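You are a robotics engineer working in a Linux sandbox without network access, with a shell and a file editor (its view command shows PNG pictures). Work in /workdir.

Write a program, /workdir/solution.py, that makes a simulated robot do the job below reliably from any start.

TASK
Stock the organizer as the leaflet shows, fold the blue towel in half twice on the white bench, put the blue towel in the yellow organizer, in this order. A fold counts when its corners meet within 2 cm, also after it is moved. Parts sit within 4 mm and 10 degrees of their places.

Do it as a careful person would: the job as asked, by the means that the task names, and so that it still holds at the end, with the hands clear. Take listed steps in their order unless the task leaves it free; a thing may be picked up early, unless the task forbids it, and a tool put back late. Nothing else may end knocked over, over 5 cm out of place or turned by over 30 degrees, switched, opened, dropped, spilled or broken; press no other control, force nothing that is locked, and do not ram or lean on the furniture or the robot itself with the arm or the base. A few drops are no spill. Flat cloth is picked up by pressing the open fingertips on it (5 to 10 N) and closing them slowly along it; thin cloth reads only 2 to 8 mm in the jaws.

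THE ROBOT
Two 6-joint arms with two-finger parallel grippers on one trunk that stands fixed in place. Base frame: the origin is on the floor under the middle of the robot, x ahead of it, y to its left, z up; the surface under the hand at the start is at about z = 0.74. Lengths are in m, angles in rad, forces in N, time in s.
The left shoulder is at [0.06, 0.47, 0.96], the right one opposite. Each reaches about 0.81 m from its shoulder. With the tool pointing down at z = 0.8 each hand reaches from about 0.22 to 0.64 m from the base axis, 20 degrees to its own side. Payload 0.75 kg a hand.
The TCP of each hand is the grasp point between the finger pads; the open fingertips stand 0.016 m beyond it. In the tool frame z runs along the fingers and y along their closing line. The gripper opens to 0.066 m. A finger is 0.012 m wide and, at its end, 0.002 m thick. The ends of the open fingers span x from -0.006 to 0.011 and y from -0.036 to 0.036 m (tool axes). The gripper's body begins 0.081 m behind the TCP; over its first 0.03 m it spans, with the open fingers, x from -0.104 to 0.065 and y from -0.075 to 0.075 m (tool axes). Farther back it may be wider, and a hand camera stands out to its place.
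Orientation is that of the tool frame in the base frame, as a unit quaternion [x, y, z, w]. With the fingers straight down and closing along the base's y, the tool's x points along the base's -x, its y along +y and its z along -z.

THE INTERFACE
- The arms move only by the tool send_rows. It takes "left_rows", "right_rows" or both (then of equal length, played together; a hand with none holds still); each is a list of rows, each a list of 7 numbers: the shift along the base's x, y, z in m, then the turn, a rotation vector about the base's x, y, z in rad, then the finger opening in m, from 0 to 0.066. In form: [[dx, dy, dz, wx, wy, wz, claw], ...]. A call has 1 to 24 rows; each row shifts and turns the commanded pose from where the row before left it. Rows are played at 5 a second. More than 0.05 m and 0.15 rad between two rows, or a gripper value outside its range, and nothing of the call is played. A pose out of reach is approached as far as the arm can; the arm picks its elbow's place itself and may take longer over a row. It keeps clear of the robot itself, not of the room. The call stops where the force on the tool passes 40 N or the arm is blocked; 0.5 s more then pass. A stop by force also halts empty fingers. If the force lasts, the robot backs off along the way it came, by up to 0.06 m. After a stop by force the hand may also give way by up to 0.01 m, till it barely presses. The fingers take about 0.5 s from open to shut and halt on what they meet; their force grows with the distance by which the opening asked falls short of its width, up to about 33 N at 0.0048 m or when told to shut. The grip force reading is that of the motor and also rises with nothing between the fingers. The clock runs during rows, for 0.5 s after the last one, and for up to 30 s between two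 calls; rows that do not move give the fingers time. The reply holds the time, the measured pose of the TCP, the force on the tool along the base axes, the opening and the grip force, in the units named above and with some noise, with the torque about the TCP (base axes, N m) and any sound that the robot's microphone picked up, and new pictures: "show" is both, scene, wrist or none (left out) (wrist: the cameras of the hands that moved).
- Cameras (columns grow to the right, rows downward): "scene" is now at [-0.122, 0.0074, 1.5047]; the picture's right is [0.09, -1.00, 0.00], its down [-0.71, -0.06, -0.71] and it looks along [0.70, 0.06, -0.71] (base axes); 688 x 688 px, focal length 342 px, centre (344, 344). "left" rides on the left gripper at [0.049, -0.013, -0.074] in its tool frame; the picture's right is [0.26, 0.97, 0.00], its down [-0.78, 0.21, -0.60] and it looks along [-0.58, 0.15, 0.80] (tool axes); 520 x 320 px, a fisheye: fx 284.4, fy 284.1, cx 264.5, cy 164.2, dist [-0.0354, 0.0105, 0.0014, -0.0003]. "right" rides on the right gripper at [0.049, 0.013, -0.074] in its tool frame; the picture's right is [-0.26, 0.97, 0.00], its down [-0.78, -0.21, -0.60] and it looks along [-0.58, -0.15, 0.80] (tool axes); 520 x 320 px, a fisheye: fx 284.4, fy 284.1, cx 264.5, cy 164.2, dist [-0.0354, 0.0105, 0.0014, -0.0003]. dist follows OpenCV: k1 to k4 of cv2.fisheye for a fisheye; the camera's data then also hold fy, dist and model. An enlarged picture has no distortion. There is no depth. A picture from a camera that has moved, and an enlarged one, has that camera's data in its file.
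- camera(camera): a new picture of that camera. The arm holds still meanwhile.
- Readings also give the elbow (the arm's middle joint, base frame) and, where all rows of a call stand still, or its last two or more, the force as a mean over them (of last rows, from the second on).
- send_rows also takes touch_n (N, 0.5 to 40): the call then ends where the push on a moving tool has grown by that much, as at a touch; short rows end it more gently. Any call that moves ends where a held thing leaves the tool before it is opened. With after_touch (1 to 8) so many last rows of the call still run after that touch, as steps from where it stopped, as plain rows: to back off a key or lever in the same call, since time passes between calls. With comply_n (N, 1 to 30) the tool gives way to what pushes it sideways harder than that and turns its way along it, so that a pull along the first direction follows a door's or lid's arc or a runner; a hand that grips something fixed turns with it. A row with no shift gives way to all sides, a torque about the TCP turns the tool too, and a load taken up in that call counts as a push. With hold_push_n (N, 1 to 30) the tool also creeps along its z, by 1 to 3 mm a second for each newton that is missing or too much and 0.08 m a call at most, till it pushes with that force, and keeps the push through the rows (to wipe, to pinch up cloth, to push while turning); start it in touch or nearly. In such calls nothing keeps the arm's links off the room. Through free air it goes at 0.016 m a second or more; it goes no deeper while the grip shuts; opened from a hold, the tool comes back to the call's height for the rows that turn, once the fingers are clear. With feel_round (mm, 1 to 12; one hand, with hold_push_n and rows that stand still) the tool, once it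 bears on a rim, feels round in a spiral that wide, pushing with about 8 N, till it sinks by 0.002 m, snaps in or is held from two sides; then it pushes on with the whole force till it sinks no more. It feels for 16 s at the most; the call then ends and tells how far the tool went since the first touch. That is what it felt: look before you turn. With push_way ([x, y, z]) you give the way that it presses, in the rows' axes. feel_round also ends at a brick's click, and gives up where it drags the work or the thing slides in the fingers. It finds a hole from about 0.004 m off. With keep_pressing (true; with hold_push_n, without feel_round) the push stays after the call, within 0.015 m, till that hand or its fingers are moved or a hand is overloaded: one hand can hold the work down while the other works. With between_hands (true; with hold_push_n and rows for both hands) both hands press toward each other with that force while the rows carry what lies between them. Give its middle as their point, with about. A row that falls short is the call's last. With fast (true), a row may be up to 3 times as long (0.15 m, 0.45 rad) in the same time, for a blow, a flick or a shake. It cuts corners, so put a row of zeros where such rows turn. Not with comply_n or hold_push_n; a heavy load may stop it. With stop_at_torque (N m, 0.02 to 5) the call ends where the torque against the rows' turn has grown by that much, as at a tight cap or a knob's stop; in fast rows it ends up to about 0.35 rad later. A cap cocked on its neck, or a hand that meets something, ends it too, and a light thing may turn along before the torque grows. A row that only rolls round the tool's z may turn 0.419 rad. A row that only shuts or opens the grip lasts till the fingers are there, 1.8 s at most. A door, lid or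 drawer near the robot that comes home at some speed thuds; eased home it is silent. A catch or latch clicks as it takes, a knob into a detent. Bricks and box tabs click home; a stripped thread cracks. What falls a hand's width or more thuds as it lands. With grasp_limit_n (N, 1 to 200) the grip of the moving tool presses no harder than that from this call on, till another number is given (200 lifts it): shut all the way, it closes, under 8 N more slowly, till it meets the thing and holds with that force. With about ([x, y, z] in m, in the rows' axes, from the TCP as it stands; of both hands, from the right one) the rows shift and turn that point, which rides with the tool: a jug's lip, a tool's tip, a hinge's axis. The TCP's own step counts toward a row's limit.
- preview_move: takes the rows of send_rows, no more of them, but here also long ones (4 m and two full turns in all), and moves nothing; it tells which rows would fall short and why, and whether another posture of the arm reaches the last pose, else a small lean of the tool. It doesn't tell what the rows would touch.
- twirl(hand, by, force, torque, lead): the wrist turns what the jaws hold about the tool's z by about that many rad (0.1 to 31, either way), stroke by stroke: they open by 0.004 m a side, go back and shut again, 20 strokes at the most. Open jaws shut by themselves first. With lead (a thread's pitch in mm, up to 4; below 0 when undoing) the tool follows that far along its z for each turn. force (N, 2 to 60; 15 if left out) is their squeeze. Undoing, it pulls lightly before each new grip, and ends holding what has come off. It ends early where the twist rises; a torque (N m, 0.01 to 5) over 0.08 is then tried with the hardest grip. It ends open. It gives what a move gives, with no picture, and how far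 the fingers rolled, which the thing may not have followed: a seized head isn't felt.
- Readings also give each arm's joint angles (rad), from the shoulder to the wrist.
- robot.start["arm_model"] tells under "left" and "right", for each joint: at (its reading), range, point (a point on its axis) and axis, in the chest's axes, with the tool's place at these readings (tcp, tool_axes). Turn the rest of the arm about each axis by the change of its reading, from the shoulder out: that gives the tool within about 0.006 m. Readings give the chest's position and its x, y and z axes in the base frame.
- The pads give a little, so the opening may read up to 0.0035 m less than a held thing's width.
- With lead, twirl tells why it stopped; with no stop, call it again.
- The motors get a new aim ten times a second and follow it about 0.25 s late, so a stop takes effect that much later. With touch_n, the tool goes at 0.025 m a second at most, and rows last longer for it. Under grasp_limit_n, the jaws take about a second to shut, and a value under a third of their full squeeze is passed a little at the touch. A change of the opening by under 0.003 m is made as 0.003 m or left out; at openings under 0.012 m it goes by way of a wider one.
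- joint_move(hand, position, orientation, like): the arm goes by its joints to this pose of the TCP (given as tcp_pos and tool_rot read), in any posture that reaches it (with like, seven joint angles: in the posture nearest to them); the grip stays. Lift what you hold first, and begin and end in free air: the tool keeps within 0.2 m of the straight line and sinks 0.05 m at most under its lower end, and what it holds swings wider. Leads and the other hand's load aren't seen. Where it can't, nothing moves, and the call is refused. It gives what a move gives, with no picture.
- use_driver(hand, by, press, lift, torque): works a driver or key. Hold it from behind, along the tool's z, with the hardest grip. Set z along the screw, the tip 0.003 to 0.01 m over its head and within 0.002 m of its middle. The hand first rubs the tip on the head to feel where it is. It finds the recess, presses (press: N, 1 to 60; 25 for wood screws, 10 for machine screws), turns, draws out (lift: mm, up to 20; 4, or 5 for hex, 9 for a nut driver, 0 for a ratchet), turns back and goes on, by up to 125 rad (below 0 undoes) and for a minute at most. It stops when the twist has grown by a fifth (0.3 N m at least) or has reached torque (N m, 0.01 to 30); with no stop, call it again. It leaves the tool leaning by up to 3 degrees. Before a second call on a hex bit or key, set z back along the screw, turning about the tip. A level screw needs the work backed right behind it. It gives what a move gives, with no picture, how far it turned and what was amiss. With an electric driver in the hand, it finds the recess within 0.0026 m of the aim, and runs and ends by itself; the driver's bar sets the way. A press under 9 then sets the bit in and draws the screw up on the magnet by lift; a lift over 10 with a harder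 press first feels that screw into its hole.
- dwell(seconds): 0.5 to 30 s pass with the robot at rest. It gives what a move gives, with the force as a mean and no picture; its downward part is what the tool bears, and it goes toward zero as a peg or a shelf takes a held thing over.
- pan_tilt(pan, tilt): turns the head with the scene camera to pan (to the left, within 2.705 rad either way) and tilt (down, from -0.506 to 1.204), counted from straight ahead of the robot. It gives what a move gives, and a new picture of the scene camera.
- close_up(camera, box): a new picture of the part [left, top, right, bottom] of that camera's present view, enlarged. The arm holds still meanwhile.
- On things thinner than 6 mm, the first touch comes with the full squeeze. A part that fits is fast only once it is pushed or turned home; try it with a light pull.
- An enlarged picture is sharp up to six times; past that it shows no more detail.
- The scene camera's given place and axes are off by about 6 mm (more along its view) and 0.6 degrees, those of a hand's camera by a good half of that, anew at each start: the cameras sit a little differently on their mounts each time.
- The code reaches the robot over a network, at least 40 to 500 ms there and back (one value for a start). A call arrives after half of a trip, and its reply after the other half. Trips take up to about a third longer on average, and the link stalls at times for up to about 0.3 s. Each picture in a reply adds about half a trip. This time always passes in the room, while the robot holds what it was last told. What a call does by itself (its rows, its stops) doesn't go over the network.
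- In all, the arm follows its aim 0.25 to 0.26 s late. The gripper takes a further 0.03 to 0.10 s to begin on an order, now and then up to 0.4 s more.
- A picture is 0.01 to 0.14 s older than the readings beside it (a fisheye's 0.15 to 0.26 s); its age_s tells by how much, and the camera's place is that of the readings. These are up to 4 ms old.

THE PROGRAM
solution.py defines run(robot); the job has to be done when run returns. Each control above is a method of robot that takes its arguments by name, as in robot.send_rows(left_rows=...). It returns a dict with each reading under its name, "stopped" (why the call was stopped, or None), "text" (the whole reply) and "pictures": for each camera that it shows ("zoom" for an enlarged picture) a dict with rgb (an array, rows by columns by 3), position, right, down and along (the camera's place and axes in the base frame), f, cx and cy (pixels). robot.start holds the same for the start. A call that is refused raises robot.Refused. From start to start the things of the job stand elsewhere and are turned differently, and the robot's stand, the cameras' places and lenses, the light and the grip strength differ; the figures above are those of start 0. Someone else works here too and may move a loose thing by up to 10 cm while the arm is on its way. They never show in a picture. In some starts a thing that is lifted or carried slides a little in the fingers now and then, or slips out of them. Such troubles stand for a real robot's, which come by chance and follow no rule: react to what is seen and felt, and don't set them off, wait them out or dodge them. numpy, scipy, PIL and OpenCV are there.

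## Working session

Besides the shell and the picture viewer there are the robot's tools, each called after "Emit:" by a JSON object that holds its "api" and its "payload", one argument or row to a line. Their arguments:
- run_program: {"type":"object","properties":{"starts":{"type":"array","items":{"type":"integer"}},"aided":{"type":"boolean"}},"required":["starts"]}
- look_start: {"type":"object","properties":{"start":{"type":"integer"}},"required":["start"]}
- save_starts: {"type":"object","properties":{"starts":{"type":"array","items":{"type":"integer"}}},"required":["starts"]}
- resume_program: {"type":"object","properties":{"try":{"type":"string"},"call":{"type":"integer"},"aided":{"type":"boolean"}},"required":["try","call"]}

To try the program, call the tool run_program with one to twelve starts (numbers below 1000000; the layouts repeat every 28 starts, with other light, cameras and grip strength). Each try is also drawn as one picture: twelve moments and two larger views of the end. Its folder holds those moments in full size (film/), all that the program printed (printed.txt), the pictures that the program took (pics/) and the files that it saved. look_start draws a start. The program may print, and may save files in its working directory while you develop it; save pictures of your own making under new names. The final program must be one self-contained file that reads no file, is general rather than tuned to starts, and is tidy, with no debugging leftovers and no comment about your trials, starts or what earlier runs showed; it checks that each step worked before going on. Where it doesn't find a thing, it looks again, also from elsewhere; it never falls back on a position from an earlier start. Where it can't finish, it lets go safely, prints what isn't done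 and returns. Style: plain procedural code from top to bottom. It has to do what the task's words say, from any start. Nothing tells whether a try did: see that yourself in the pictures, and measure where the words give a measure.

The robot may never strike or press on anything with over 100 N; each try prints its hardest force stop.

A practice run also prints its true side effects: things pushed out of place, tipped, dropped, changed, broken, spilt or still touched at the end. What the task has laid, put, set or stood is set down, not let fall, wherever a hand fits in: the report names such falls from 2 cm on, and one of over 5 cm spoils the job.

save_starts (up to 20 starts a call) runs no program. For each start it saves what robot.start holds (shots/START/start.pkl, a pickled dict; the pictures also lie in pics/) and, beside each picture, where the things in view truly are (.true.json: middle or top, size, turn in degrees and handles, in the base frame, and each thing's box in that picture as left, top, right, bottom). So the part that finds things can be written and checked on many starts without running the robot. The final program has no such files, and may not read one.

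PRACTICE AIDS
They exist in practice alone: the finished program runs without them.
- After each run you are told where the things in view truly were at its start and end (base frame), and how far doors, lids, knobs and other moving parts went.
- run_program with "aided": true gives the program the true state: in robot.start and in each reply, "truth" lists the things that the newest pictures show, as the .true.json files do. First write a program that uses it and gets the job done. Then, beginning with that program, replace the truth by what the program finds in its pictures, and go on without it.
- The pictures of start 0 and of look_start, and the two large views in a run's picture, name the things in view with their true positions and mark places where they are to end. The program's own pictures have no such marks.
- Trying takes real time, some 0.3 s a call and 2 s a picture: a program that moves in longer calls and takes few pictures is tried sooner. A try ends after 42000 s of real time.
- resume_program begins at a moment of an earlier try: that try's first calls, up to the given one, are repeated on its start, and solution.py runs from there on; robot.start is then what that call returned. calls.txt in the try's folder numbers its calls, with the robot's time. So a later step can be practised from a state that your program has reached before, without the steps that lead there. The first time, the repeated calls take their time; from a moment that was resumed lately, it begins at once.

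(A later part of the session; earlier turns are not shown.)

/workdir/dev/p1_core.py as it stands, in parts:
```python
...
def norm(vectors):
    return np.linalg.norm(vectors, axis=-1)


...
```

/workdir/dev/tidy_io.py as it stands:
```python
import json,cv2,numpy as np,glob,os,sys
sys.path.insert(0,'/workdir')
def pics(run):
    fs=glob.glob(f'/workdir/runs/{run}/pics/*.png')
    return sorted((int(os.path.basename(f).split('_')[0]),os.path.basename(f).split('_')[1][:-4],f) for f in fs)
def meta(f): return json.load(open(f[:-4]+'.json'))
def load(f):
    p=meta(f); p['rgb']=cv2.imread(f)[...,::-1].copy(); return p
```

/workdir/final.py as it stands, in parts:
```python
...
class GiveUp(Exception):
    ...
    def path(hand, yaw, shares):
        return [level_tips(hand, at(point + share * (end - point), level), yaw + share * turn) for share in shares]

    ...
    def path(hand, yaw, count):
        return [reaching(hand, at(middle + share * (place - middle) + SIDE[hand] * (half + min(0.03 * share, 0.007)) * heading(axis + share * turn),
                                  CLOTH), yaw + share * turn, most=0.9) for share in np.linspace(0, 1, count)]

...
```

Emit:
{"api": "run_program", "payload": {
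  "starts": [3001,3004,3007,3010,3013,3016,3019,3022,3025,3028]
}}

```text
start 3001: the program ran to its end; ended at 1435 s after 694 calls; force stops 6, the hardest at 41 N; side effects: none; picture: runs/130_start3001/film.png
truly, at the start (base frame, m): yellow organizer middle [0.485, 0.12, 0.755], turned -87.0 degrees; brass pipe nipple middle [0.593, -0.073, 0.759], turned 70.0 degrees; brass pipe nipple middle [0.359, -0.244, 0.765], turned 85.0 degrees; brass pipe nipple middle [0.37, -0.148, 0.772], turned -150.0 degrees; brass pipe nipple middle [0.32, -0.045, 0.778], turned 89.0 degrees; brass pipe nipple middle [0.415, -0.241, 0.784], turned -114.0 degrees; brass pipe nipple middle [0.539, -0.171, 0.791], turned -79.0 degrees; black pipe nipple middle [0.427, -0.129, 0.759], turned 21.0 degrees; black pipe nipple middle [0.338, -0.386, 0.765], turned 126.0 degrees; black pipe nipple middle [0.516, -0.239, 0.772], turned 152.0 degrees; black pipe nipple middle [0.311, -0.286, 0.778], turned 128.0 degrees; black pipe nipple middle [0.385, -0.325, 0.784], turned -180.0 degrees; black pipe nipple middle [0.324, -0.094, 0.791], turned 130.0 degrees; blue towel middle [0.5, 0.448, 0.759], its own corners [[0.463, 0.455, 0.741], [0.405, 0.389, 0.772], [0.458, 0.411, 0.767], [0.614, 0.536, 0.741]], 29% lying open; white bench top [0.595, 0.215, 0.74], turned -90.0 degrees; yellow organizer top [0.54, 0.123, 0.744], turned -87.0 degrees
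truly, at the end (base frame, m): yellow organizer middle [0.506, 0.107, 0.755], turned -88.0 degrees; brass pipe nipple middle [0.368, 0.2, 0.763], turned 137.0 degrees; brass pipe nipple middle [0.369, 0.161, 0.769], turned 126.0 degrees; brass pipe nipple middle [0.371, 0.12, 0.776], turned 13.0 degrees; brass pipe nipple middle [0.375, 0.08, 0.782], turned 95.0 degrees; brass pipe nipple middle [0.377, 0.041, 0.788], turned -79.0 degrees; brass pipe nipple middle [0.378, 0.0, 0.795], turned -37.0 degrees; black pipe nipple middle [0.421, 0.202, 0.763], turned -44.0 degrees; black pipe nipple middle [0.423, 0.162, 0.769], turned -10.0 degrees; black pipe nipple middle [0.424, 0.122, 0.776], turned 177.0 degrees; black pipe nipple middle [0.427, 0.082, 0.782], turned 134.0 degrees; black pipe nipple middle [0.429, 0.042, 0.788], turned -156.0 degrees; black pipe nipple middle [0.431, 0.002, 0.795], turned 117.0 degrees; blue towel middle [0.559, 0.096, 0.748], its own corners [[0.635, 0.165, 0.747], [0.637, 0.167, 0.748], [0.64, 0.167, 0.753], [0.636, 0.165, 0.745]], 26% lying open; white bench top [0.595, 0.215, 0.74], turned -90.0 degrees; yellow organizer top [0.561, 0.109, 0.744], turned -88.0 degrees
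Done.

start 3004: the program ran to its end; ended at 3213 s after 1553 calls; force stops 10, the hardest at 46 N; side effects: none; picture: runs/130_start3004/film.png
truly, at the start (base frame, m): yellow organizer middle [0.463, 0.069, 0.755], turned -90.0 degrees; brass pipe nipple middle [0.351, -0.344, 0.759], turned -5.0 degrees; brass pipe nipple middle [0.392, -0.268, 0.765], turned 15.0 degrees; brass pipe nipple middle [0.575, -0.324, 0.772], turned -14.0 degrees; brass pipe nipple middle [0.585, -0.185, 0.778], turned -59.0 degrees; brass pipe nipple middle [0.66, -0.266, 0.784], turned -92.0 degrees; brass pipe nipple middle [0.402, -0.135, 0.791], turned -70.0 degrees; black pipe nipple middle [0.542, -0.383, 0.759], turned -26.0 degrees; black pipe nipple middle [0.44, -0.207, 0.765], turned 59.0 degrees; black pipe nipple middle [0.319, -0.215, 0.772], turned -148.0 degrees; black pipe nipple middle [0.31, -0.29, 0.778], turned -125.0 degrees; black pipe nipple middle [0.387, -0.215, 0.784], turned 111.0 degrees; black pipe nipple middle [0.578, -0.233, 0.791], turned -139.0 degrees; blue towel middle [0.55, 0.379, 0.755], its own corners [[0.518, 0.353, 0.741], [0.513, 0.286, 0.771], [0.61, 0.261, 0.741], [0.599, 0.508, 0.741]], 34% lying open; white bench top [0.595, 0.215, 0.74], turned -90.0 degrees; yellow organizer top [0.518, 0.069, 0.744], turned -90.0 degrees
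truly, at the end (base frame, m): yellow organizer middle [0.477, 0.059, 0.755], turned -91.0 degrees; brass pipe nipple middle [0.344, 0.159, 0.763], turned -135.0 degrees; brass pipe nipple middle [0.344, 0.119, 0.769], turned -62.0 degrees; brass pipe nipple middle [0.343, 0.079, 0.776], turned 51.0 degrees; brass pipe nipple middle [0.344, 0.039, 0.782], turned -62.0 degrees; brass pipe nipple middle [0.345, -0.001, 0.788], turned -39.0 degrees; brass pipe nipple middle [0.344, -0.041, 0.795], turned -46.0 degrees; black pipe nipple middle [0.397, 0.159, 0.763], turned 10.0 degrees; black pipe nipple middle [0.397, 0.118, 0.769], turned 82.0 degrees; black pipe nipple middle [0.396, 0.078, 0.776], turned 110.0 degrees; black pipe nipple middle [0.396, 0.038, 0.782], turned -66.0 degrees; black pipe nipple middle [0.397, -0.002, 0.788], turned 144.0 degrees; black pipe nipple middle [0.397, -0.041, 0.795], turned -97.0 degrees; blue towel middle [0.538, 0.044, 0.749], its own corners [[0.625, 0.103, 0.75], [0.621, 0.103, 0.745], [0.619, 0.105, 0.746], [0.604, 0.092, 0.748]], 26% lying open; white bench top [0.595, 0.215, 0.74], turned -90.0 degrees; yellow organizer top [0.532, 0.058, 0.744], turned -91.0 degrees
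Done.

start 3007: the program ran to its end; ended at 1297 s after 639 calls; force stops 4, the hardest at 40 N; side effects: none; picture: runs/130_start3007/film.png
truly, at the start (base frame, m): yellow organizer middle [0.529, -0.024, 0.755], turned -97.0 degrees; brass pipe nipple middle [0.59, -0.448, 0.759], turned 131.0 degrees; brass pipe nipple middle [0.344, -0.416, 0.765], turned -9.0 degrees; brass pipe nipple middle [0.327, -0.224, 0.772], turned -149.0 degrees; brass pipe nipple middle [0.49, -0.371, 0.778], turned 60.0 degrees; brass pipe nipple middle [0.499, -0.225, 0.784], turned -122.0 degrees; brass pipe nipple middle [0.434, -0.226, 0.791], turned -60.0 degrees; black pipe nipple middle [0.369, -0.309, 0.759], turned 32.0 degrees; black pipe nipple middle [0.609, -0.264, 0.765], turned -135.0 degrees; black pipe nipple middle [0.598, -0.327, 0.772], turned -179.0 degrees; black pipe nipple middle [0.531, -0.28, 0.778], turned -40.0 degrees; black pipe nipple middle [0.708, -0.27, 0.784], turned 95.0 degrees; black pipe nipple middle [0.418, -0.365, 0.791], turned 169.0 degrees; blue towel middle [0.582, 0.362, 0.758], its own corners [[0.539, 0.356, 0.741], [0.504, 0.295, 0.76], [0.518, 0.305, 0.762], [0.681, 0.436, 0.741]], 28% lying open; white bench top [0.645, 0.165, 0.74], turned -90.0 degrees; yellow organizer top [0.584, -0.032, 0.744], turned -97.0 degrees
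truly, at the end (base frame, m): yellow organizer middle [0.541, -0.031, 0.755], turned -98.0 degrees; brass pipe nipple middle [0.422, 0.086, 0.763], turned -170.0 degrees; brass pipe nipple middle [0.416, 0.046, 0.769], turned -102.0 degrees; brass pipe nipple middle [0.41, 0.007, 0.776], turned -126.0 degrees; brass pipe nipple middle [0.406, -0.033, 0.782], turned 113.0 degrees; brass pipe nipple middle [0.401, -0.073, 0.788], turned -90.0 degrees; brass pipe nipple middle [0.396, -0.113, 0.795], turned -14.0 degrees; black pipe nipple middle [0.475, 0.079, 0.763], turned 102.0 degrees; black pipe nipple middle [0.469, 0.039, 0.769], turned -165.0 degrees; black pipe nipple middle [0.463, -0.001, 0.776], turned -124.0 degrees; black pipe nipple middle [0.458, -0.041, 0.782], turned 34.0 degrees; black pipe nipple middle [0.454, -0.08, 0.788], turned 156.0 degrees; black pipe nipple middle [0.448, -0.12, 0.795], turned -134.0 degrees; blue towel middle [0.588, -0.041, 0.748], its own corners [[0.681, 0.015, 0.748], [0.678, 0.007, 0.746], [0.679, 0.006, 0.745], [0.674, 0.01, 0.75]], 26% lying open; white bench top [0.645, 0.165, 0.74], turned -90.0 degrees; yellow organizer top [0.595, -0.039, 0.744], turned -98.0 degrees
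Done.

start 3010: the program ran to its end; ended at 2086 s after 1275 calls; force stops 2, the hardest at 40 N; side effects: none; picture: runs/130_start3010/film.png
truly, at the start (base frame, m): yellow organizer middle [0.481, 0.057, 0.755], turned -81.0 degrees; brass pipe nipple middle [0.318, -0.249, 0.759], turned 29.0 degrees; brass pipe nipple middle [0.301, -0.39, 0.765], turned -79.0 degrees; brass pipe nipple middle [0.294, -0.321, 0.772], turned 82.0 degrees; brass pipe nipple middle [0.584, -0.285, 0.778], turned -111.0 degrees; brass pipe nipple middle [0.443, -0.391, 0.784], turned -116.0 degrees; brass pipe nipple middle [0.448, -0.27, 0.791], turned -86.0 degrees; black pipe nipple middle [0.642, -0.237, 0.759], turned 170.0 degrees; black pipe nipple middle [0.472, -0.494, 0.765], turned 173.0 degrees; black pipe nipple middle [0.311, -0.143, 0.772], turned -80.0 degrees; black pipe nipple middle [0.479, -0.339, 0.778], turned -96.0 degrees; black pipe nipple middle [0.643, -0.291, 0.784], turned 149.0 degrees; black pipe nipple middle [0.324, -0.452, 0.791], turned 165.0 degrees; blue towel middle [0.457, 0.354, 0.755], its own corners [[0.425, 0.33, 0.741], [0.415, 0.256, 0.762], [0.438, 0.289, 0.751], [0.549, 0.476, 0.741]], 32% lying open; white bench top [0.595, 0.115, 0.74], turned -90.0 degrees; yellow organizer top [0.535, 0.065, 0.744], turned -81.0 degrees
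truly, at the end (base frame, m): yellow organizer middle [0.498, 0.044, 0.755], turned -83.0 degrees; brass pipe nipple middle [0.353, 0.125, 0.763], turned -105.0 degrees; brass pipe nipple middle [0.358, 0.086, 0.769], turned 101.0 degrees; brass pipe nipple middle [0.363, 0.046, 0.776], turned 139.0 degrees; brass pipe nipple middle [0.37, 0.006, 0.782], turned -39.0 degrees; brass pipe nipple middle [0.375, -0.033, 0.788], turned -39.0 degrees; brass pipe nipple middle [0.38, -0.073, 0.795], turned -51.0 degrees; black pipe nipple middle [0.406, 0.133, 0.763], turned -119.0 degrees; black pipe nipple middle [0.411, 0.092, 0.769], turned 95.0 degrees; black pipe nipple middle [0.415, 0.052, 0.776], turned -152.0 degrees; black pipe nipple middle [0.422, 0.013, 0.782], turned -30.0 degrees; black pipe nipple middle [0.428, -0.027, 0.788], turned -127.0 degrees; black pipe nipple middle [0.433, -0.066, 0.795], turned -99.0 degrees; blue towel middle [0.546, 0.047, 0.748], its own corners [[0.622, 0.125, 0.755], [0.624, 0.115, 0.745], [0.622, 0.122, 0.746], [0.621, 0.124, 0.747]], 26% lying open; white bench top [0.595, 0.115, 0.74], turned -90.0 degrees; yellow organizer top [0.553, 0.051, 0.744], turned -83.0 degrees
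Done.

start 3013: the program ran to its end; ended at 2597 s after 1303 calls; force stops 2, the hardest at 46 N; side effects: none; picture: runs/130_start3013/film.png
truly, at the start (base frame, m): yellow organizer middle [0.489, -0.046, 0.755], turned -97.0 degrees; brass pipe nipple middle [0.51, -0.404, 0.759], turned -135.0 degrees; brass pipe nipple middle [0.565, -0.492, 0.765], turned 108.0 degrees; brass pipe nipple middle [0.443, -0.396, 0.772], turned -51.0 degrees; brass pipe nipple middle [0.304, -0.488, 0.778], turned 115.0 degrees; brass pipe nipple middle [0.566, -0.361, 0.784], turned -76.0 degrees; brass pipe nipple middle [0.592, -0.294, 0.791], turned -125.0 degrees; black pipe nipple middle [0.386, -0.429, 0.759], turned -65.0 degrees; black pipe nipple middle [0.319, -0.353, 0.765], turned 139.0 degrees; black pipe nipple middle [0.586, -0.235, 0.772], turned 97.0 degrees; black pipe nipple middle [0.363, -0.292, 0.778], turned 164.0 degrees; black pipe nipple middle [0.604, -0.44, 0.784], turned 99.0 degrees; black pipe nipple middle [0.623, -0.375, 0.791], turned -162.0 degrees; blue towel middle [0.519, 0.361, 0.757], its own corners [[0.494, 0.334, 0.741], [0.506, 0.254, 0.756], [0.572, 0.262, 0.759], [0.547, 0.476, 0.741]], 31% lying open; white bench top [0.595, 0.115, 0.74], turned -90.0 degrees; yellow organizer top [0.543, -0.053, 0.744], turned -97.0 degrees
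truly, at the end (base frame, m): yellow organizer middle [0.498, -0.045, 0.755], turned -99.0 degrees; brass pipe nipple middle [0.38, 0.073, 0.763], turned -84.0 degrees; brass pipe nipple middle [0.375, 0.033, 0.769], turned 141.0 degrees; brass pipe nipple middle [0.368, -0.006, 0.776], turned 7.0 degrees; brass pipe nipple middle [0.363, -0.045, 0.782], turned -179.0 degrees; brass pipe nipple middle [0.359, -0.086, 0.788], turned -8.0 degrees; brass pipe nipple middle [0.353, -0.125, 0.795], turned -73.0 degrees; black pipe nipple middle [0.434, 0.064, 0.763], turned -9.0 degrees; black pipe nipple middle [0.428, 0.025, 0.769], turned 158.0 degrees; black pipe nipple middle [0.421, -0.015, 0.776], turned 122.0 degrees; black pipe nipple middle [0.415, -0.054, 0.782], turned -160.0 degrees; black pipe nipple middle [0.411, -0.094, 0.788], turned 177.0 degrees; black pipe nipple middle [0.405, -0.133, 0.795], turned -123.0 degrees; blue towel middle [0.551, -0.055, 0.749], its own corners [[0.639, 0.001, 0.763], [0.64, -0.003, 0.745], [0.638, 0.003, 0.745], [0.639, 0.002, 0.747]], 26% lying open; white bench top [0.595, 0.115, 0.74], turned -90.0 degrees; yellow organizer top [0.552, -0.054, 0.744], turned -99.0 degrees
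Done.

start 3016: the program ran to its end; ended at 1491 s after 837 calls; force stops 10, the hardest at 51 N; side effects: none; picture: runs/130_start3016/film.png
truly, at the start (base frame, m): yellow organizer middle [0.528, -0.062, 0.755], turned -108.0 degrees; brass pipe nipple middle [0.699, -0.284, 0.759], turned -23.0 degrees; brass pipe nipple middle [0.622, -0.522, 0.765], turned -169.0 degrees; brass pipe nipple middle [0.366, -0.451, 0.772], turned -152.0 degrees; brass pipe nipple middle [0.64, -0.463, 0.778], turned -77.0 degrees; brass pipe nipple middle [0.44, -0.47, 0.784], turned -124.0 degrees; brass pipe nipple middle [0.4, -0.306, 0.791], turned -71.0 degrees; black pipe nipple middle [0.578, -0.41, 0.759], turned -61.0 degrees; black pipe nipple middle [0.616, -0.296, 0.765], turned 142.0 degrees; black pipe nipple middle [0.423, -0.402, 0.772], turned 28.0 degrees; black pipe nipple middle [0.478, -0.412, 0.778], turned 140.0 degrees; black pipe nipple middle [0.705, -0.344, 0.784], turned -27.0 degrees; black pipe nipple middle [0.474, -0.338, 0.791], turned -88.0 degrees; blue towel middle [0.533, 0.317, 0.758], its own corners [[0.507, 0.297, 0.741], [0.494, 0.219, 0.761], [0.514, 0.233, 0.759], [0.599, 0.449, 0.741]], 29% lying open; white bench top [0.645, 0.065, 0.74], turned -90.0 degrees; yellow organizer top [0.58, -0.079, 0.744], turned -108.0 degrees
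truly, at the end (base frame, m): yellow organizer middle [0.538, -0.073, 0.755], turned -109.0 degrees; brass pipe nipple middle [0.443, 0.064, 0.763], turned 20.0 degrees; brass pipe nipple middle [0.43, 0.026, 0.769], turned -134.0 degrees; brass pipe nipple middle [0.418, -0.011, 0.776], turned -98.0 degrees; brass pipe nipple middle [0.405, -0.05, 0.782], turned -17.0 degrees; brass pipe nipple middle [0.394, -0.088, 0.788], turned -69.0 degrees; brass pipe nipple middle [0.381, -0.126, 0.795], turned -36.0 degrees; black pipe nipple middle [0.494, 0.049, 0.763], turned -54.0 degrees; black pipe nipple middle [0.481, 0.009, 0.769], turned 177.0 degrees; black pipe nipple middle [0.468, -0.029, 0.776], turned 69.0 degrees; black pipe nipple middle [0.457, -0.067, 0.782], turned 167.0 degrees; black pipe nipple middle [0.444, -0.105, 0.788], turned 49.0 degrees; black pipe nipple middle [0.431, -0.143, 0.795], turned -43.0 degrees; blue towel middle [0.587, -0.094, 0.748], its own corners [[0.686, -0.058, 0.752], [0.685, -0.064, 0.745], [0.684, -0.061, 0.746], [0.684, -0.059, 0.746]], 26% lying open; white bench top [0.645, 0.065, 0.74], turned -90.0 degrees; yellow organizer top [0.59, -0.091, 0.744], turned -109.0 degrees
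Done.

start 3019: the program ran to its end; ended at 917 s after 565 calls; force stops 1, the hardest at 40 N; side effects: none; picture: runs/130_start3019/film.png
truly, at the start (base frame, m): yellow organizer middle [0.513, -0.088, 0.755], turned -9.0 degrees; brass pipe nipple middle [0.446, -0.528, 0.759], turned -12.0 degrees; brass pipe nipple middle [0.487, -0.492, 0.765], turned 7.0 degrees; brass pipe nipple middle [0.614, -0.506, 0.772], turned 166.0 degrees; brass pipe nipple middle [0.395, -0.448, 0.778], turned -91.0 degrees; brass pipe nipple middle [0.507, -0.45, 0.784], turned -54.0 degrees; brass pipe nipple middle [0.435, -0.374, 0.791], turned -74.0 degrees; black pipe nipple middle [0.63, -0.369, 0.759], turned -26.0 degrees; black pipe nipple middle [0.539, -0.572, 0.765], turned 89.0 degrees; black pipe nipple middle [0.557, -0.481, 0.772], turned -109.0 degrees; black pipe nipple middle [0.474, -0.584, 0.778], turned 1.0 degrees; black pipe nipple middle [0.297, -0.368, 0.784], turned -14.0 degrees; black pipe nipple middle [0.375, -0.304, 0.791], turned -94.0 degrees; blue towel middle [0.504, 0.175, 0.758], its own corners [[0.471, 0.185, 0.741], [0.41, 0.114, 0.774], [0.471, 0.126, 0.769], [0.606, 0.26, 0.741]], 29% lying open; white bench top [0.595, 0.015, 0.74], turned -90.0 degrees; yellow organizer top [0.522, -0.033, 0.744], turned -9.0 degrees
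truly, at the end (base frame, m): yellow organizer middle [0.521, -0.1, 0.755], turned -9.0 degrees; brass pipe nipple middle [0.402, -0.216, 0.763], turned 58.0 degrees; brass pipe nipple middle [0.442, -0.223, 0.769], turned 145.0 degrees; brass pipe nipple middle [0.481, -0.229, 0.776], turned 166.0 degrees; brass pipe nipple middle [0.52, -0.236, 0.782], turned -86.0 degrees; brass pipe nipple middle [0.559, -0.242, 0.788], turned -40.0 degrees; brass pipe nipple middle [0.597, -0.248, 0.795], turned -95.0 degrees; black pipe nipple middle [0.411, -0.163, 0.763], turned 23.0 degrees; black pipe nipple middle [0.449, -0.17, 0.769], turned 110.0 degrees; black pipe nipple middle [0.489, -0.177, 0.776], turned -92.0 degrees; black pipe nipple middle [0.527, -0.183, 0.782], turned 14.0 degrees; black pipe nipple middle [0.567, -0.19, 0.788], turned -37.0 degrees; black pipe nipple middle [0.607, -0.196, 0.795], turned -119.0 degrees; blue towel middle [0.525, -0.029, 0.748], its own corners [[0.614, 0.023, 0.749], [0.618, 0.016, 0.745], [0.619, 0.021, 0.746], [0.617, 0.024, 0.747]], 26% lying open; white bench top [0.595, 0.015, 0.74], turned -90.0 degrees; yellow organizer top [0.53, -0.046, 0.744], turned -9.0 degrees
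Done.

start 3022: the program ran to its end; ended at 2410 s after 1427 calls; force stops 4, the hardest at 40 N; side effects: none; picture: runs/130_start3022/film.png
truly, at the start (base frame, m): yellow organizer middle [0.471, -0.038, 0.755], turned -73.0 degrees; brass pipe nipple middle [0.607, -0.417, 0.759], turned 53.0 degrees; brass pipe nipple middle [0.547, -0.348, 0.765], turned 119.0 degrees; brass pipe nipple middle [0.544, -0.269, 0.772], turned 22.0 degrees; brass pipe nipple middle [0.391, -0.406, 0.778], turned -158.0 degrees; brass pipe nipple middle [0.553, -0.42, 0.784], turned -71.0 degrees; brass pipe nipple middle [0.501, -0.288, 0.791], turned -102.0 degrees; black pipe nipple middle [0.361, -0.276, 0.759], turned 28.0 degrees; black pipe nipple middle [0.312, -0.326, 0.765], turned 8.0 degrees; black pipe nipple middle [0.38, -0.465, 0.772], turned -180.0 degrees; black pipe nipple middle [0.467, -0.408, 0.778], turned 52.0 degrees; black pipe nipple middle [0.368, -0.345, 0.784], turned -178.0 degrees; black pipe nipple middle [0.634, -0.366, 0.791], turned 70.0 degrees; blue towel middle [0.507, 0.278, 0.757], its own corners [[0.472, 0.277, 0.741], [0.466, 0.192, 0.77], [0.558, 0.195, 0.741], [0.605, 0.395, 0.741]], 32% lying open; white bench top [0.595, 0.115, 0.74], turned -90.0 degrees; yellow organizer top [0.523, -0.022, 0.744], turned -73.0 degrees
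truly, at the end (base frame, m): yellow organizer middle [0.478, -0.058, 0.755], turned -70.0 degrees; brass pipe nipple middle [0.32, -0.01, 0.763], turned 79.0 degrees; brass pipe nipple middle [0.333, -0.048, 0.769], turned -142.0 degrees; brass pipe nipple middle [0.346, -0.086, 0.776], turned 92.0 degrees; brass pipe nipple middle [0.359, -0.124, 0.782], turned -86.0 degrees; brass pipe nipple middle [0.373, -0.161, 0.788], turned 29.0 degrees; brass pipe nipple middle [0.386, -0.198, 0.795], turned -15.0 degrees; black pipe nipple middle [0.37, 0.008, 0.763], turned -6.0 degrees; black pipe nipple middle [0.384, -0.03, 0.769], turned 118.0 degrees; black pipe nipple middle [0.396, -0.068, 0.776], turned -76.0 degrees; black pipe nipple middle [0.409, -0.106, 0.782], turned 111.0 degrees; black pipe nipple middle [0.423, -0.143, 0.788], turned -116.0 degrees; black pipe nipple middle [0.436, -0.181, 0.795], turned 126.0 degrees; blue towel middle [0.536, -0.048, 0.748], its own corners [[0.589, 0.042, 0.751], [0.59, 0.037, 0.745], [0.589, 0.042, 0.746], [0.589, 0.045, 0.747]], 27% lying open; white bench top [0.595, 0.115, 0.74], turned -90.0 degrees; yellow organizer top [0.529, -0.039, 0.744], turned -70.0 degrees
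Done.

start 3025: the program ran to its end; ended at 4441 s after 2584 calls; force stops 6, the hardest at 44 N; side effects: none; picture: runs/130_start3025/film.png
truly, at the start (base frame, m): yellow organizer middle [0.446, -0.05, 0.755], turned -85.0 degrees; brass pipe nipple middle [0.336, -0.472, 0.759], turned 51.0 degrees; brass pipe nipple middle [0.516, -0.472, 0.765], turned -138.0 degrees; brass pipe nipple middle [0.331, -0.346, 0.772], turned -148.0 degrees; brass pipe nipple middle [0.554, -0.382, 0.778], turned -109.0 degrees; brass pipe nipple middle [0.467, -0.331, 0.784], turned -79.0 degrees; brass pipe nipple middle [0.523, -0.337, 0.791], turned -104.0 degrees; black pipe nipple middle [0.323, -0.417, 0.759], turned 140.0 degrees; black pipe nipple middle [0.461, -0.405, 0.765], turned -107.0 degrees; black pipe nipple middle [0.614, -0.409, 0.772], turned -130.0 degrees; black pipe nipple middle [0.602, -0.286, 0.778], turned -171.0 degrees; black pipe nipple middle [0.404, -0.255, 0.784], turned 164.0 degrees; black pipe nipple middle [0.399, -0.379, 0.791], turned -154.0 degrees; blue towel middle [0.504, 0.28, 0.757], its own corners [[0.467, 0.289, 0.741], [0.41, 0.219, 0.771], [0.48, 0.223, 0.769], [0.613, 0.371, 0.741]], 29% lying open; white bench top [0.595, 0.115, 0.74], turned -90.0 degrees; yellow organizer top [0.501, -0.045, 0.744], turned -85.0 degrees
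truly, at the end (base frame, m): yellow organizer middle [0.452, -0.068, 0.755], turned -86.0 degrees; brass pipe nipple middle [0.311, 0.022, 0.763], turned 123.0 degrees; brass pipe nipple middle [0.314, -0.018, 0.769], turned -69.0 degrees; brass pipe nipple middle [0.316, -0.058, 0.776], turned -68.0 degrees; brass pipe nipple middle [0.321, -0.098, 0.782], turned 1.0 degrees; brass pipe nipple middle [0.324, -0.138, 0.788], turned -33.0 degrees; brass pipe nipple middle [0.327, -0.177, 0.795], turned -34.0 degrees; black pipe nipple middle [0.364, 0.025, 0.763], turned -24.0 degrees; black pipe nipple middle [0.366, -0.014, 0.769], turned -50.0 degrees; black pipe nipple middle [0.369, -0.055, 0.776], turned -25.0 degrees; black pipe nipple middle [0.372, -0.094, 0.782], turned -109.0 degrees; black pipe nipple middle [0.376, -0.134, 0.788], turned -162.0 degrees; black pipe nipple middle [0.379, -0.174, 0.795], turned -108.0 degrees; blue towel middle [0.511, -0.065, 0.748], its own corners [[0.582, 0.005, 0.747], [0.586, 0.011, 0.747], [0.584, 0.009, 0.75], [0.584, 0.006, 0.745]], 26% lying open; white bench top [0.595, 0.115, 0.74], turned -90.0 degrees; yellow organizer top [0.506, -0.064, 0.744], turned -86.0 degrees
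Done.

start 3028: the program ran to its end; ended at 833 s after 541 calls; force stops 2, the hardest at 40 N; side effects: none; picture: runs/130_start3028/film.png
truly, at the start (base frame, m): yellow organizer middle [0.461, -0.116, 0.755], turned -77.0 degrees; brass pipe nipple middle [0.355, -0.426, 0.759], turned -150.0 degrees; brass pipe nipple middle [0.473, -0.485, 0.765], turned -69.0 degrees; brass pipe nipple middle [0.483, -0.543, 0.772], turned 27.0 degrees; brass pipe nipple middle [0.467, -0.326, 0.778], turned -135.0 degrees; brass pipe nipple middle [0.417, -0.4, 0.784], turned -84.0 degrees; brass pipe nipple middle [0.46, -0.404, 0.791], turned -114.0 degrees; black pipe nipple middle [0.606, -0.369, 0.759], turned -52.0 degrees; black pipe nipple middle [0.307, -0.377, 0.765], turned 61.0 degrees; black pipe nipple middle [0.297, -0.431, 0.772], turned -125.0 degrees; black pipe nipple middle [0.533, -0.572, 0.778], turned -158.0 degrees; black pipe nipple middle [0.301, -0.547, 0.784], turned -127.0 degrees; black pipe nipple middle [0.285, -0.485, 0.791], turned -60.0 degrees; blue towel middle [0.546, 0.248, 0.757], its own corners [[0.511, 0.255, 0.741], [0.455, 0.204, 0.759], [0.48, 0.204, 0.758], [0.665, 0.303, 0.741]], 30% lying open; white bench top [0.595, 0.015, 0.74], turned -90.0 degrees; yellow organizer top [0.515, -0.103, 0.744], turned -77.0 degrees
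truly, at the end (base frame, m): yellow organizer middle [0.468, -0.121, 0.755], turned -79.0 degrees; brass pipe nipple middle [0.318, -0.049, 0.763], turned -86.0 degrees; brass pipe nipple middle [0.325, -0.088, 0.769], turned 81.0 degrees; brass pipe nipple middle [0.333, -0.127, 0.776], turned 125.0 degrees; brass pipe nipple middle [0.341, -0.166, 0.782], turned -61.0 degrees; brass pipe nipple middle [0.35, -0.205, 0.788], turned -1.0 degrees; brass pipe nipple middle [0.358, -0.245, 0.795], turned -39.0 degrees; black pipe nipple middle [0.371, -0.038, 0.763], turned -44.0 degrees; black pipe nipple middle [0.378, -0.078, 0.769], turned 74.0 degrees; black pipe nipple middle [0.386, -0.117, 0.776], turned -122.0 degrees; black pipe nipple middle [0.393, -0.156, 0.782], turned -70.0 degrees; black pipe nipple middle [0.402, -0.195, 0.788], turned -6.0 degrees; black pipe nipple middle [0.409, -0.235, 0.795], turned 17.0 degrees; blue towel middle [0.516, -0.109, 0.748], its own corners [[0.577, -0.023, 0.75], [0.58, -0.027, 0.745], [0.577, -0.027, 0.746], [0.575, -0.025, 0.747]], 26% lying open; white bench top [0.595, 0.015, 0.74], turned -90.0 degrees; yellow organizer top [0.522, -0.11, 0.744], turned -79.0 degrees
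Done.
```

```bash
cd /workdir; python3 - <<'E'
import numpy as np
C={3001:[[0.635,0.165,0.747],[0.637,0.167,0.748],[0.64,0.167,0.753],[0.636,0.165,0.745]],
3004:[[0.625,0.103,0.75],[0.621,0.103,0.745],[0.619,0.105,0.746],[0.604,0.092,0.748]],
3007:[[0.681,0.015,0.748],[0.678,0.007,0.746],[0.679,0.006,0.745],[0.674,0.01,0.75]],
3010:[[0.622,0.125,0.755],[0.624,0.115,0.745],[0.622,0.122,0.746],[0.621,0.124,0.747]],
3013:[[0.639,0.001,0.763],[0.64,-0.003,0.745],[0.638,0.003,0.745],[0.639,0.002,0.747]],
3016:[[0.686,-0.058,0.752],[0.685,-0.064,0.745],[0.684,-0.061,0.746],[0.684,-0.059,0.746]],
3019:[[0.614,0.023,0.749],[0.618,0.016,0.745],[0.619,0.021,0.746],[0.617,0.024,0.747]],
3022:[[0.589,0.042,0.751],[0.59,0.037,0.745],[0.589,0.042,0.746],[0.589,0.045,0.747]],
3025:[[0.582,0.005,0.747],[0.586,0.011,0.747],[0.584,0.009,0.75],[0.584,0.006,0.745]],
3028:[[0.577,-0.023,0.75],[0.58,-0.027,0.745],[0.577,-0.027,0.746],[0.575,-0.025,0.747]]}
for k,c in C.items():
    c=np.array(c); print(k,round(1e3*np.linalg.norm(c[:,None]-c,axis=-1).max(),1))
E
cat > /tmp/lz.py <<'E'
import sys; sys.path.insert(0,'/workdir/dev')
from tidy_io import *
out=[]
for run in ['130_start3004','130_start3013']:
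    Z=[(n,meta(f)['f']) for n,k,f in pics(run) if k=='zoom']
    st=[i for i,(n,f) in enumerate(Z) if f>3000]
    out.append(run[-4:]+':'+','.join([str(Z[st[-4]-1][0]),str(Z[st[-4]][0]),str(Z[st[-3]][0]),str(Z[st[-3]+1][0])]+[str(Z[i-j][0]) for i in st[-2:] for j in (1,0)]))
print(' '.join(out))
E
python3 dev/pick.py 440 4 0.19 $(python3 /tmp/lz.py); ls runs/130_start3004; cat runs/130_*/printed.txt
```

```text
3001 9.2
3004 23.8
3007 9.7
3010 14.3
3013 18.5
3016 9.3
3019 9.0
3022 8.3
3025 7.2
3028 7.1
130_start3004 1540 sides [293.5 170.6 299.1 171.8] missing [1.1 6.8 0.2 7.9] crooked 2.8 flat_half False
130_start3004 1552 sides [165.6 299.8 164.8 298.1] missing [1.6 0.5 8.1 1. ] crooked 1.9 flat_half False
130_start3004 1579 sides [177.  159.3 158.6 155.6] missing [12.5  3.1  1.   9. ] crooked 1.9 flat_half False
130_start3004 1603 sides [154.1 159.3 144.6 183.9] missing [ 8.2  1.8  3.4 10.7] crooked 7.1 flat_half False
130_start3013 1289 sides [287.5 171.1 293.1 162.6] missing [4.8 3.3 0.6 4.4] crooked 1.7 flat_half False
130_start3013 1300 sides [163.9 294.9 160.6 288.9] missing [1.7 1.9 0.5 5.7] crooked 2.2 flat_half False
130_start3013 1330 sides [166.8 154.8 161.5 154.9] missing [5.7 1.4 0.4 4.3] crooked 1.3 flat_half False
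130_start3013 1355 sides [152.2 154.6 144.4 167.1] missing [6.2 2.4 2.4 6.5] crooked 11.4 flat_half False
calls.txt
film
film.png
pics
printed.txt
solution.py
Done.
Done.
Done.
Done.
Done.
Done.
Done.
Done.
Done.
Done.
```

View /workdir/view/a.png

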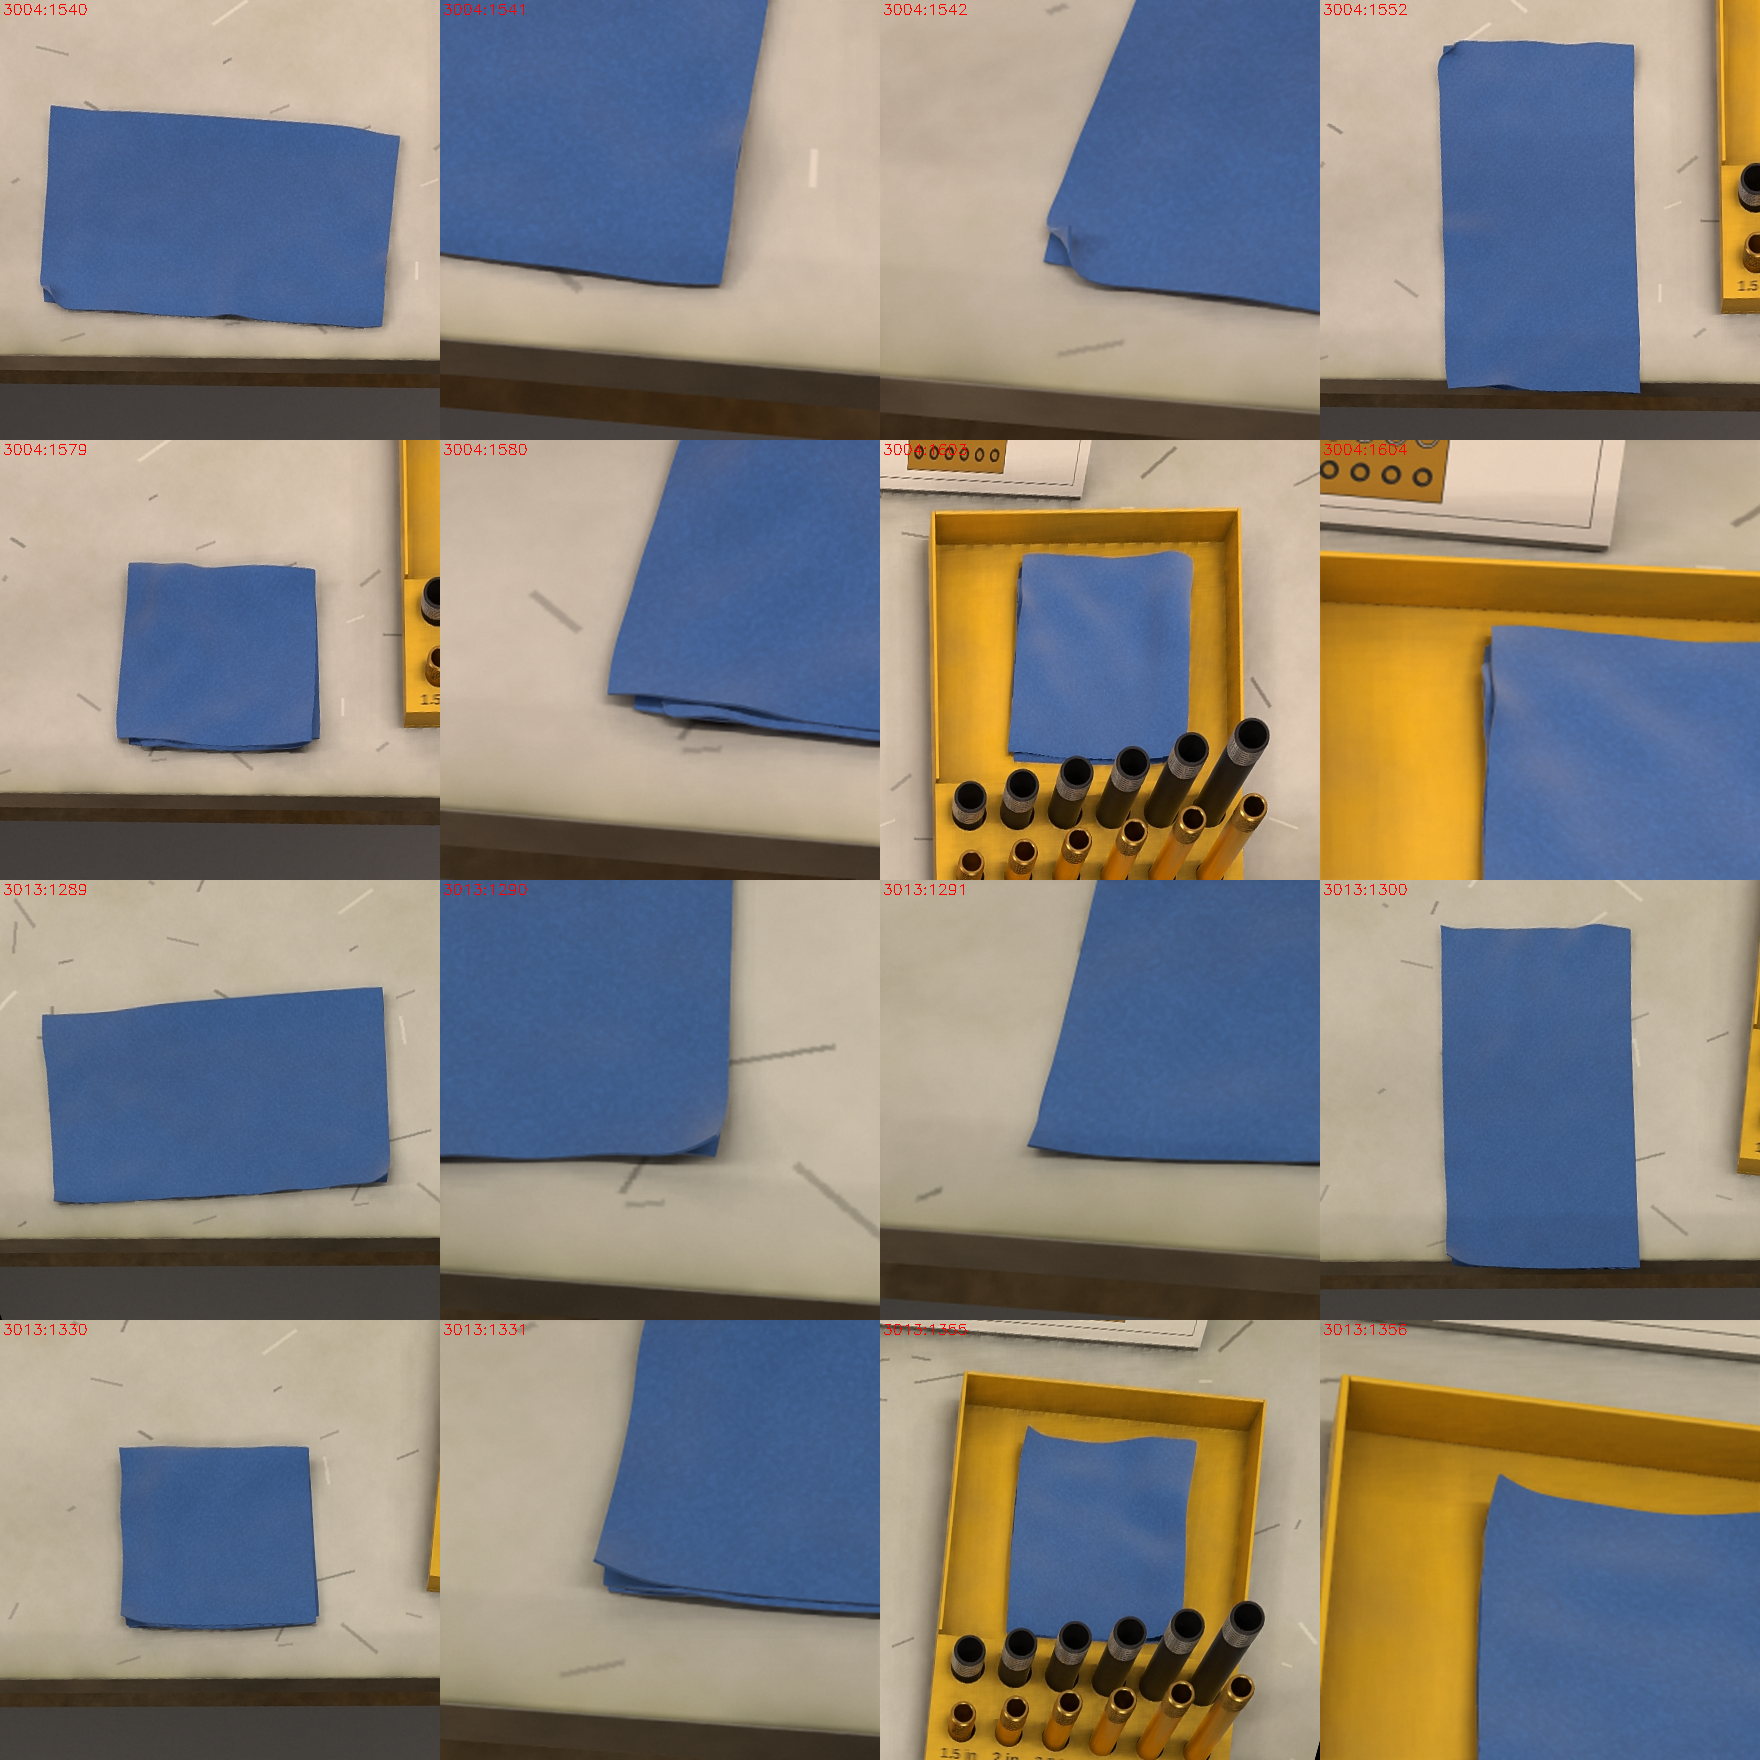

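View /workdir/runs/130_start3004/film.png

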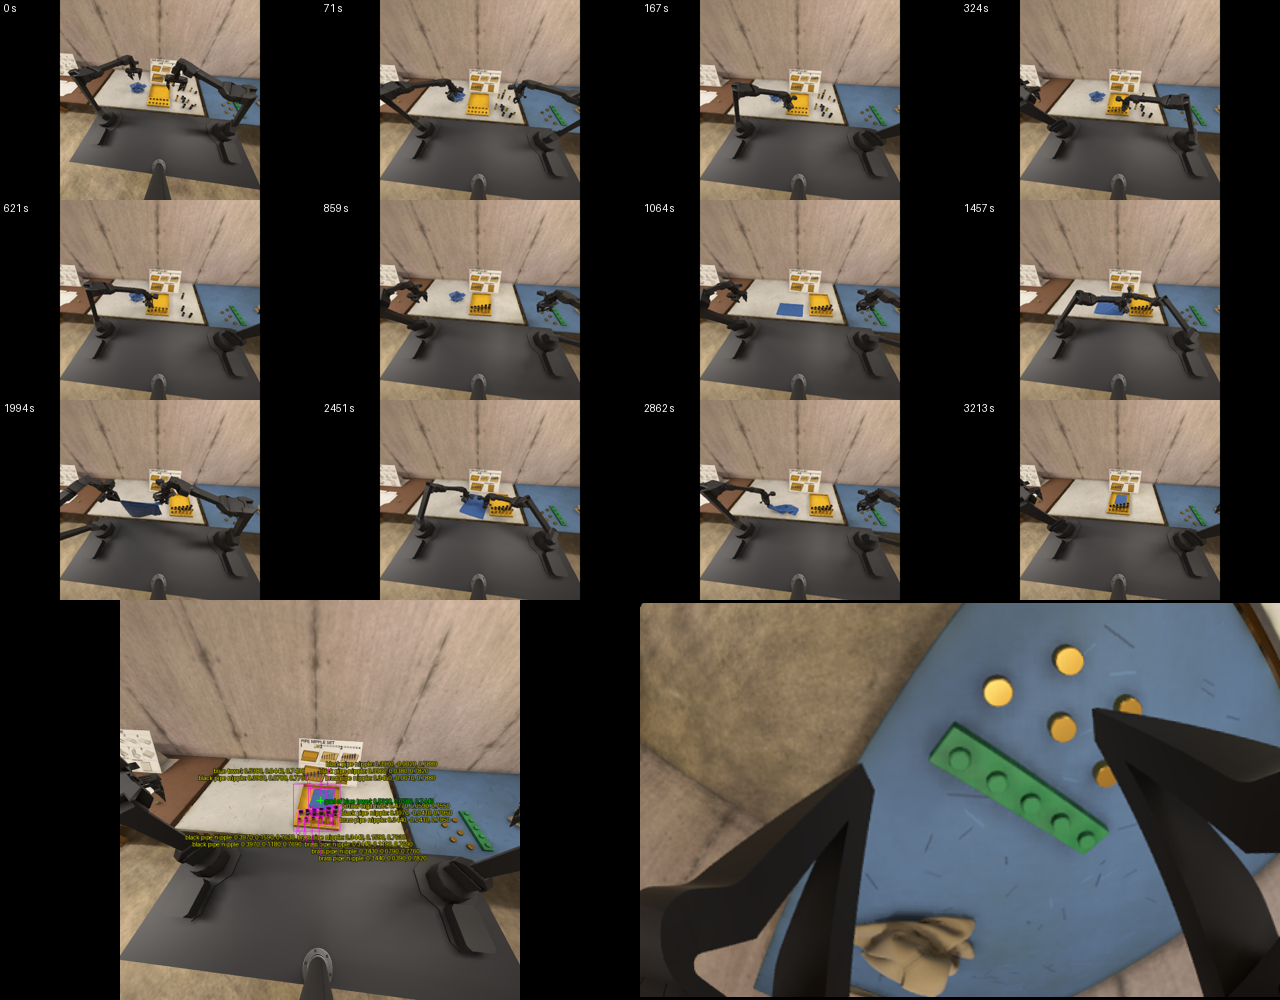

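```bash
cd /workdir; head -3 runs/130_start3004/calls.txt | cut -c1-250; cat runs/130_*/calls.txt | sed 's/[-0-9.]\+//g' | cut -c1-140 | sort | uniq -c | sort -rn | head -20; cat > /tmp/ends.py <<'E'
import sys; sys.path.insert(0,'/workdir/dev')
from tidy_io import *
ims=[]
for s in range(3001,3029,3):
    run='130_start%d'%s
    Z={n:f for n,k,f in pics(run) if k=='zoom'}; ref=meta(Z[sorted(Z)[3]])
    print(s,'bench looks',[n for n in sorted(Z) if abs(meta(Z[n])['cx']-ref['cx'])<1 and abs(meta(Z[n])['f']-ref['f'])<1])
    im=cv2.resize(load(Z[max(Z)])['rgb'],(380,380),interpolation=cv2.INTER_AREA)[...,::-1].copy(); cv2.putText(im,str(s),(2,14),0,0.5,(0,0,255),1); ims.append(im)
cv2.imwrite('/workdir/view/a.png',np.vstack([np.hstack(ims[:5]),np.hstack(ims[5:])]))
E
python3 /tmp/ends.py
```

```text
1 3.7 s send_rows
2 5.2 s pan_tilt
3 5.8 s close_up
  10219   s send_rows
    926   s close_up
    263   s dwell
     10   s pan_tilt
3001 bench looks [48, 295, 503, 507, 751]
3004 bench looks [49, 281, 295, 315, 511, 515, 1628]
3007 bench looks [49, 425, 430, 697]
3010 bench looks [47, 426, 556, 560, 1340]
3013 bench looks [49, 214, 448, 452, 1374]
3016 bench looks [47, 443, 448, 895]
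3019 bench looks [47, 50, 401, 405, 615]
3022 bench looks [46, 398, 402, 1496]
3025 bench looks [47, 54, 384, 388, 2666]
3028 bench looks [46, 394, 398, 589]
```

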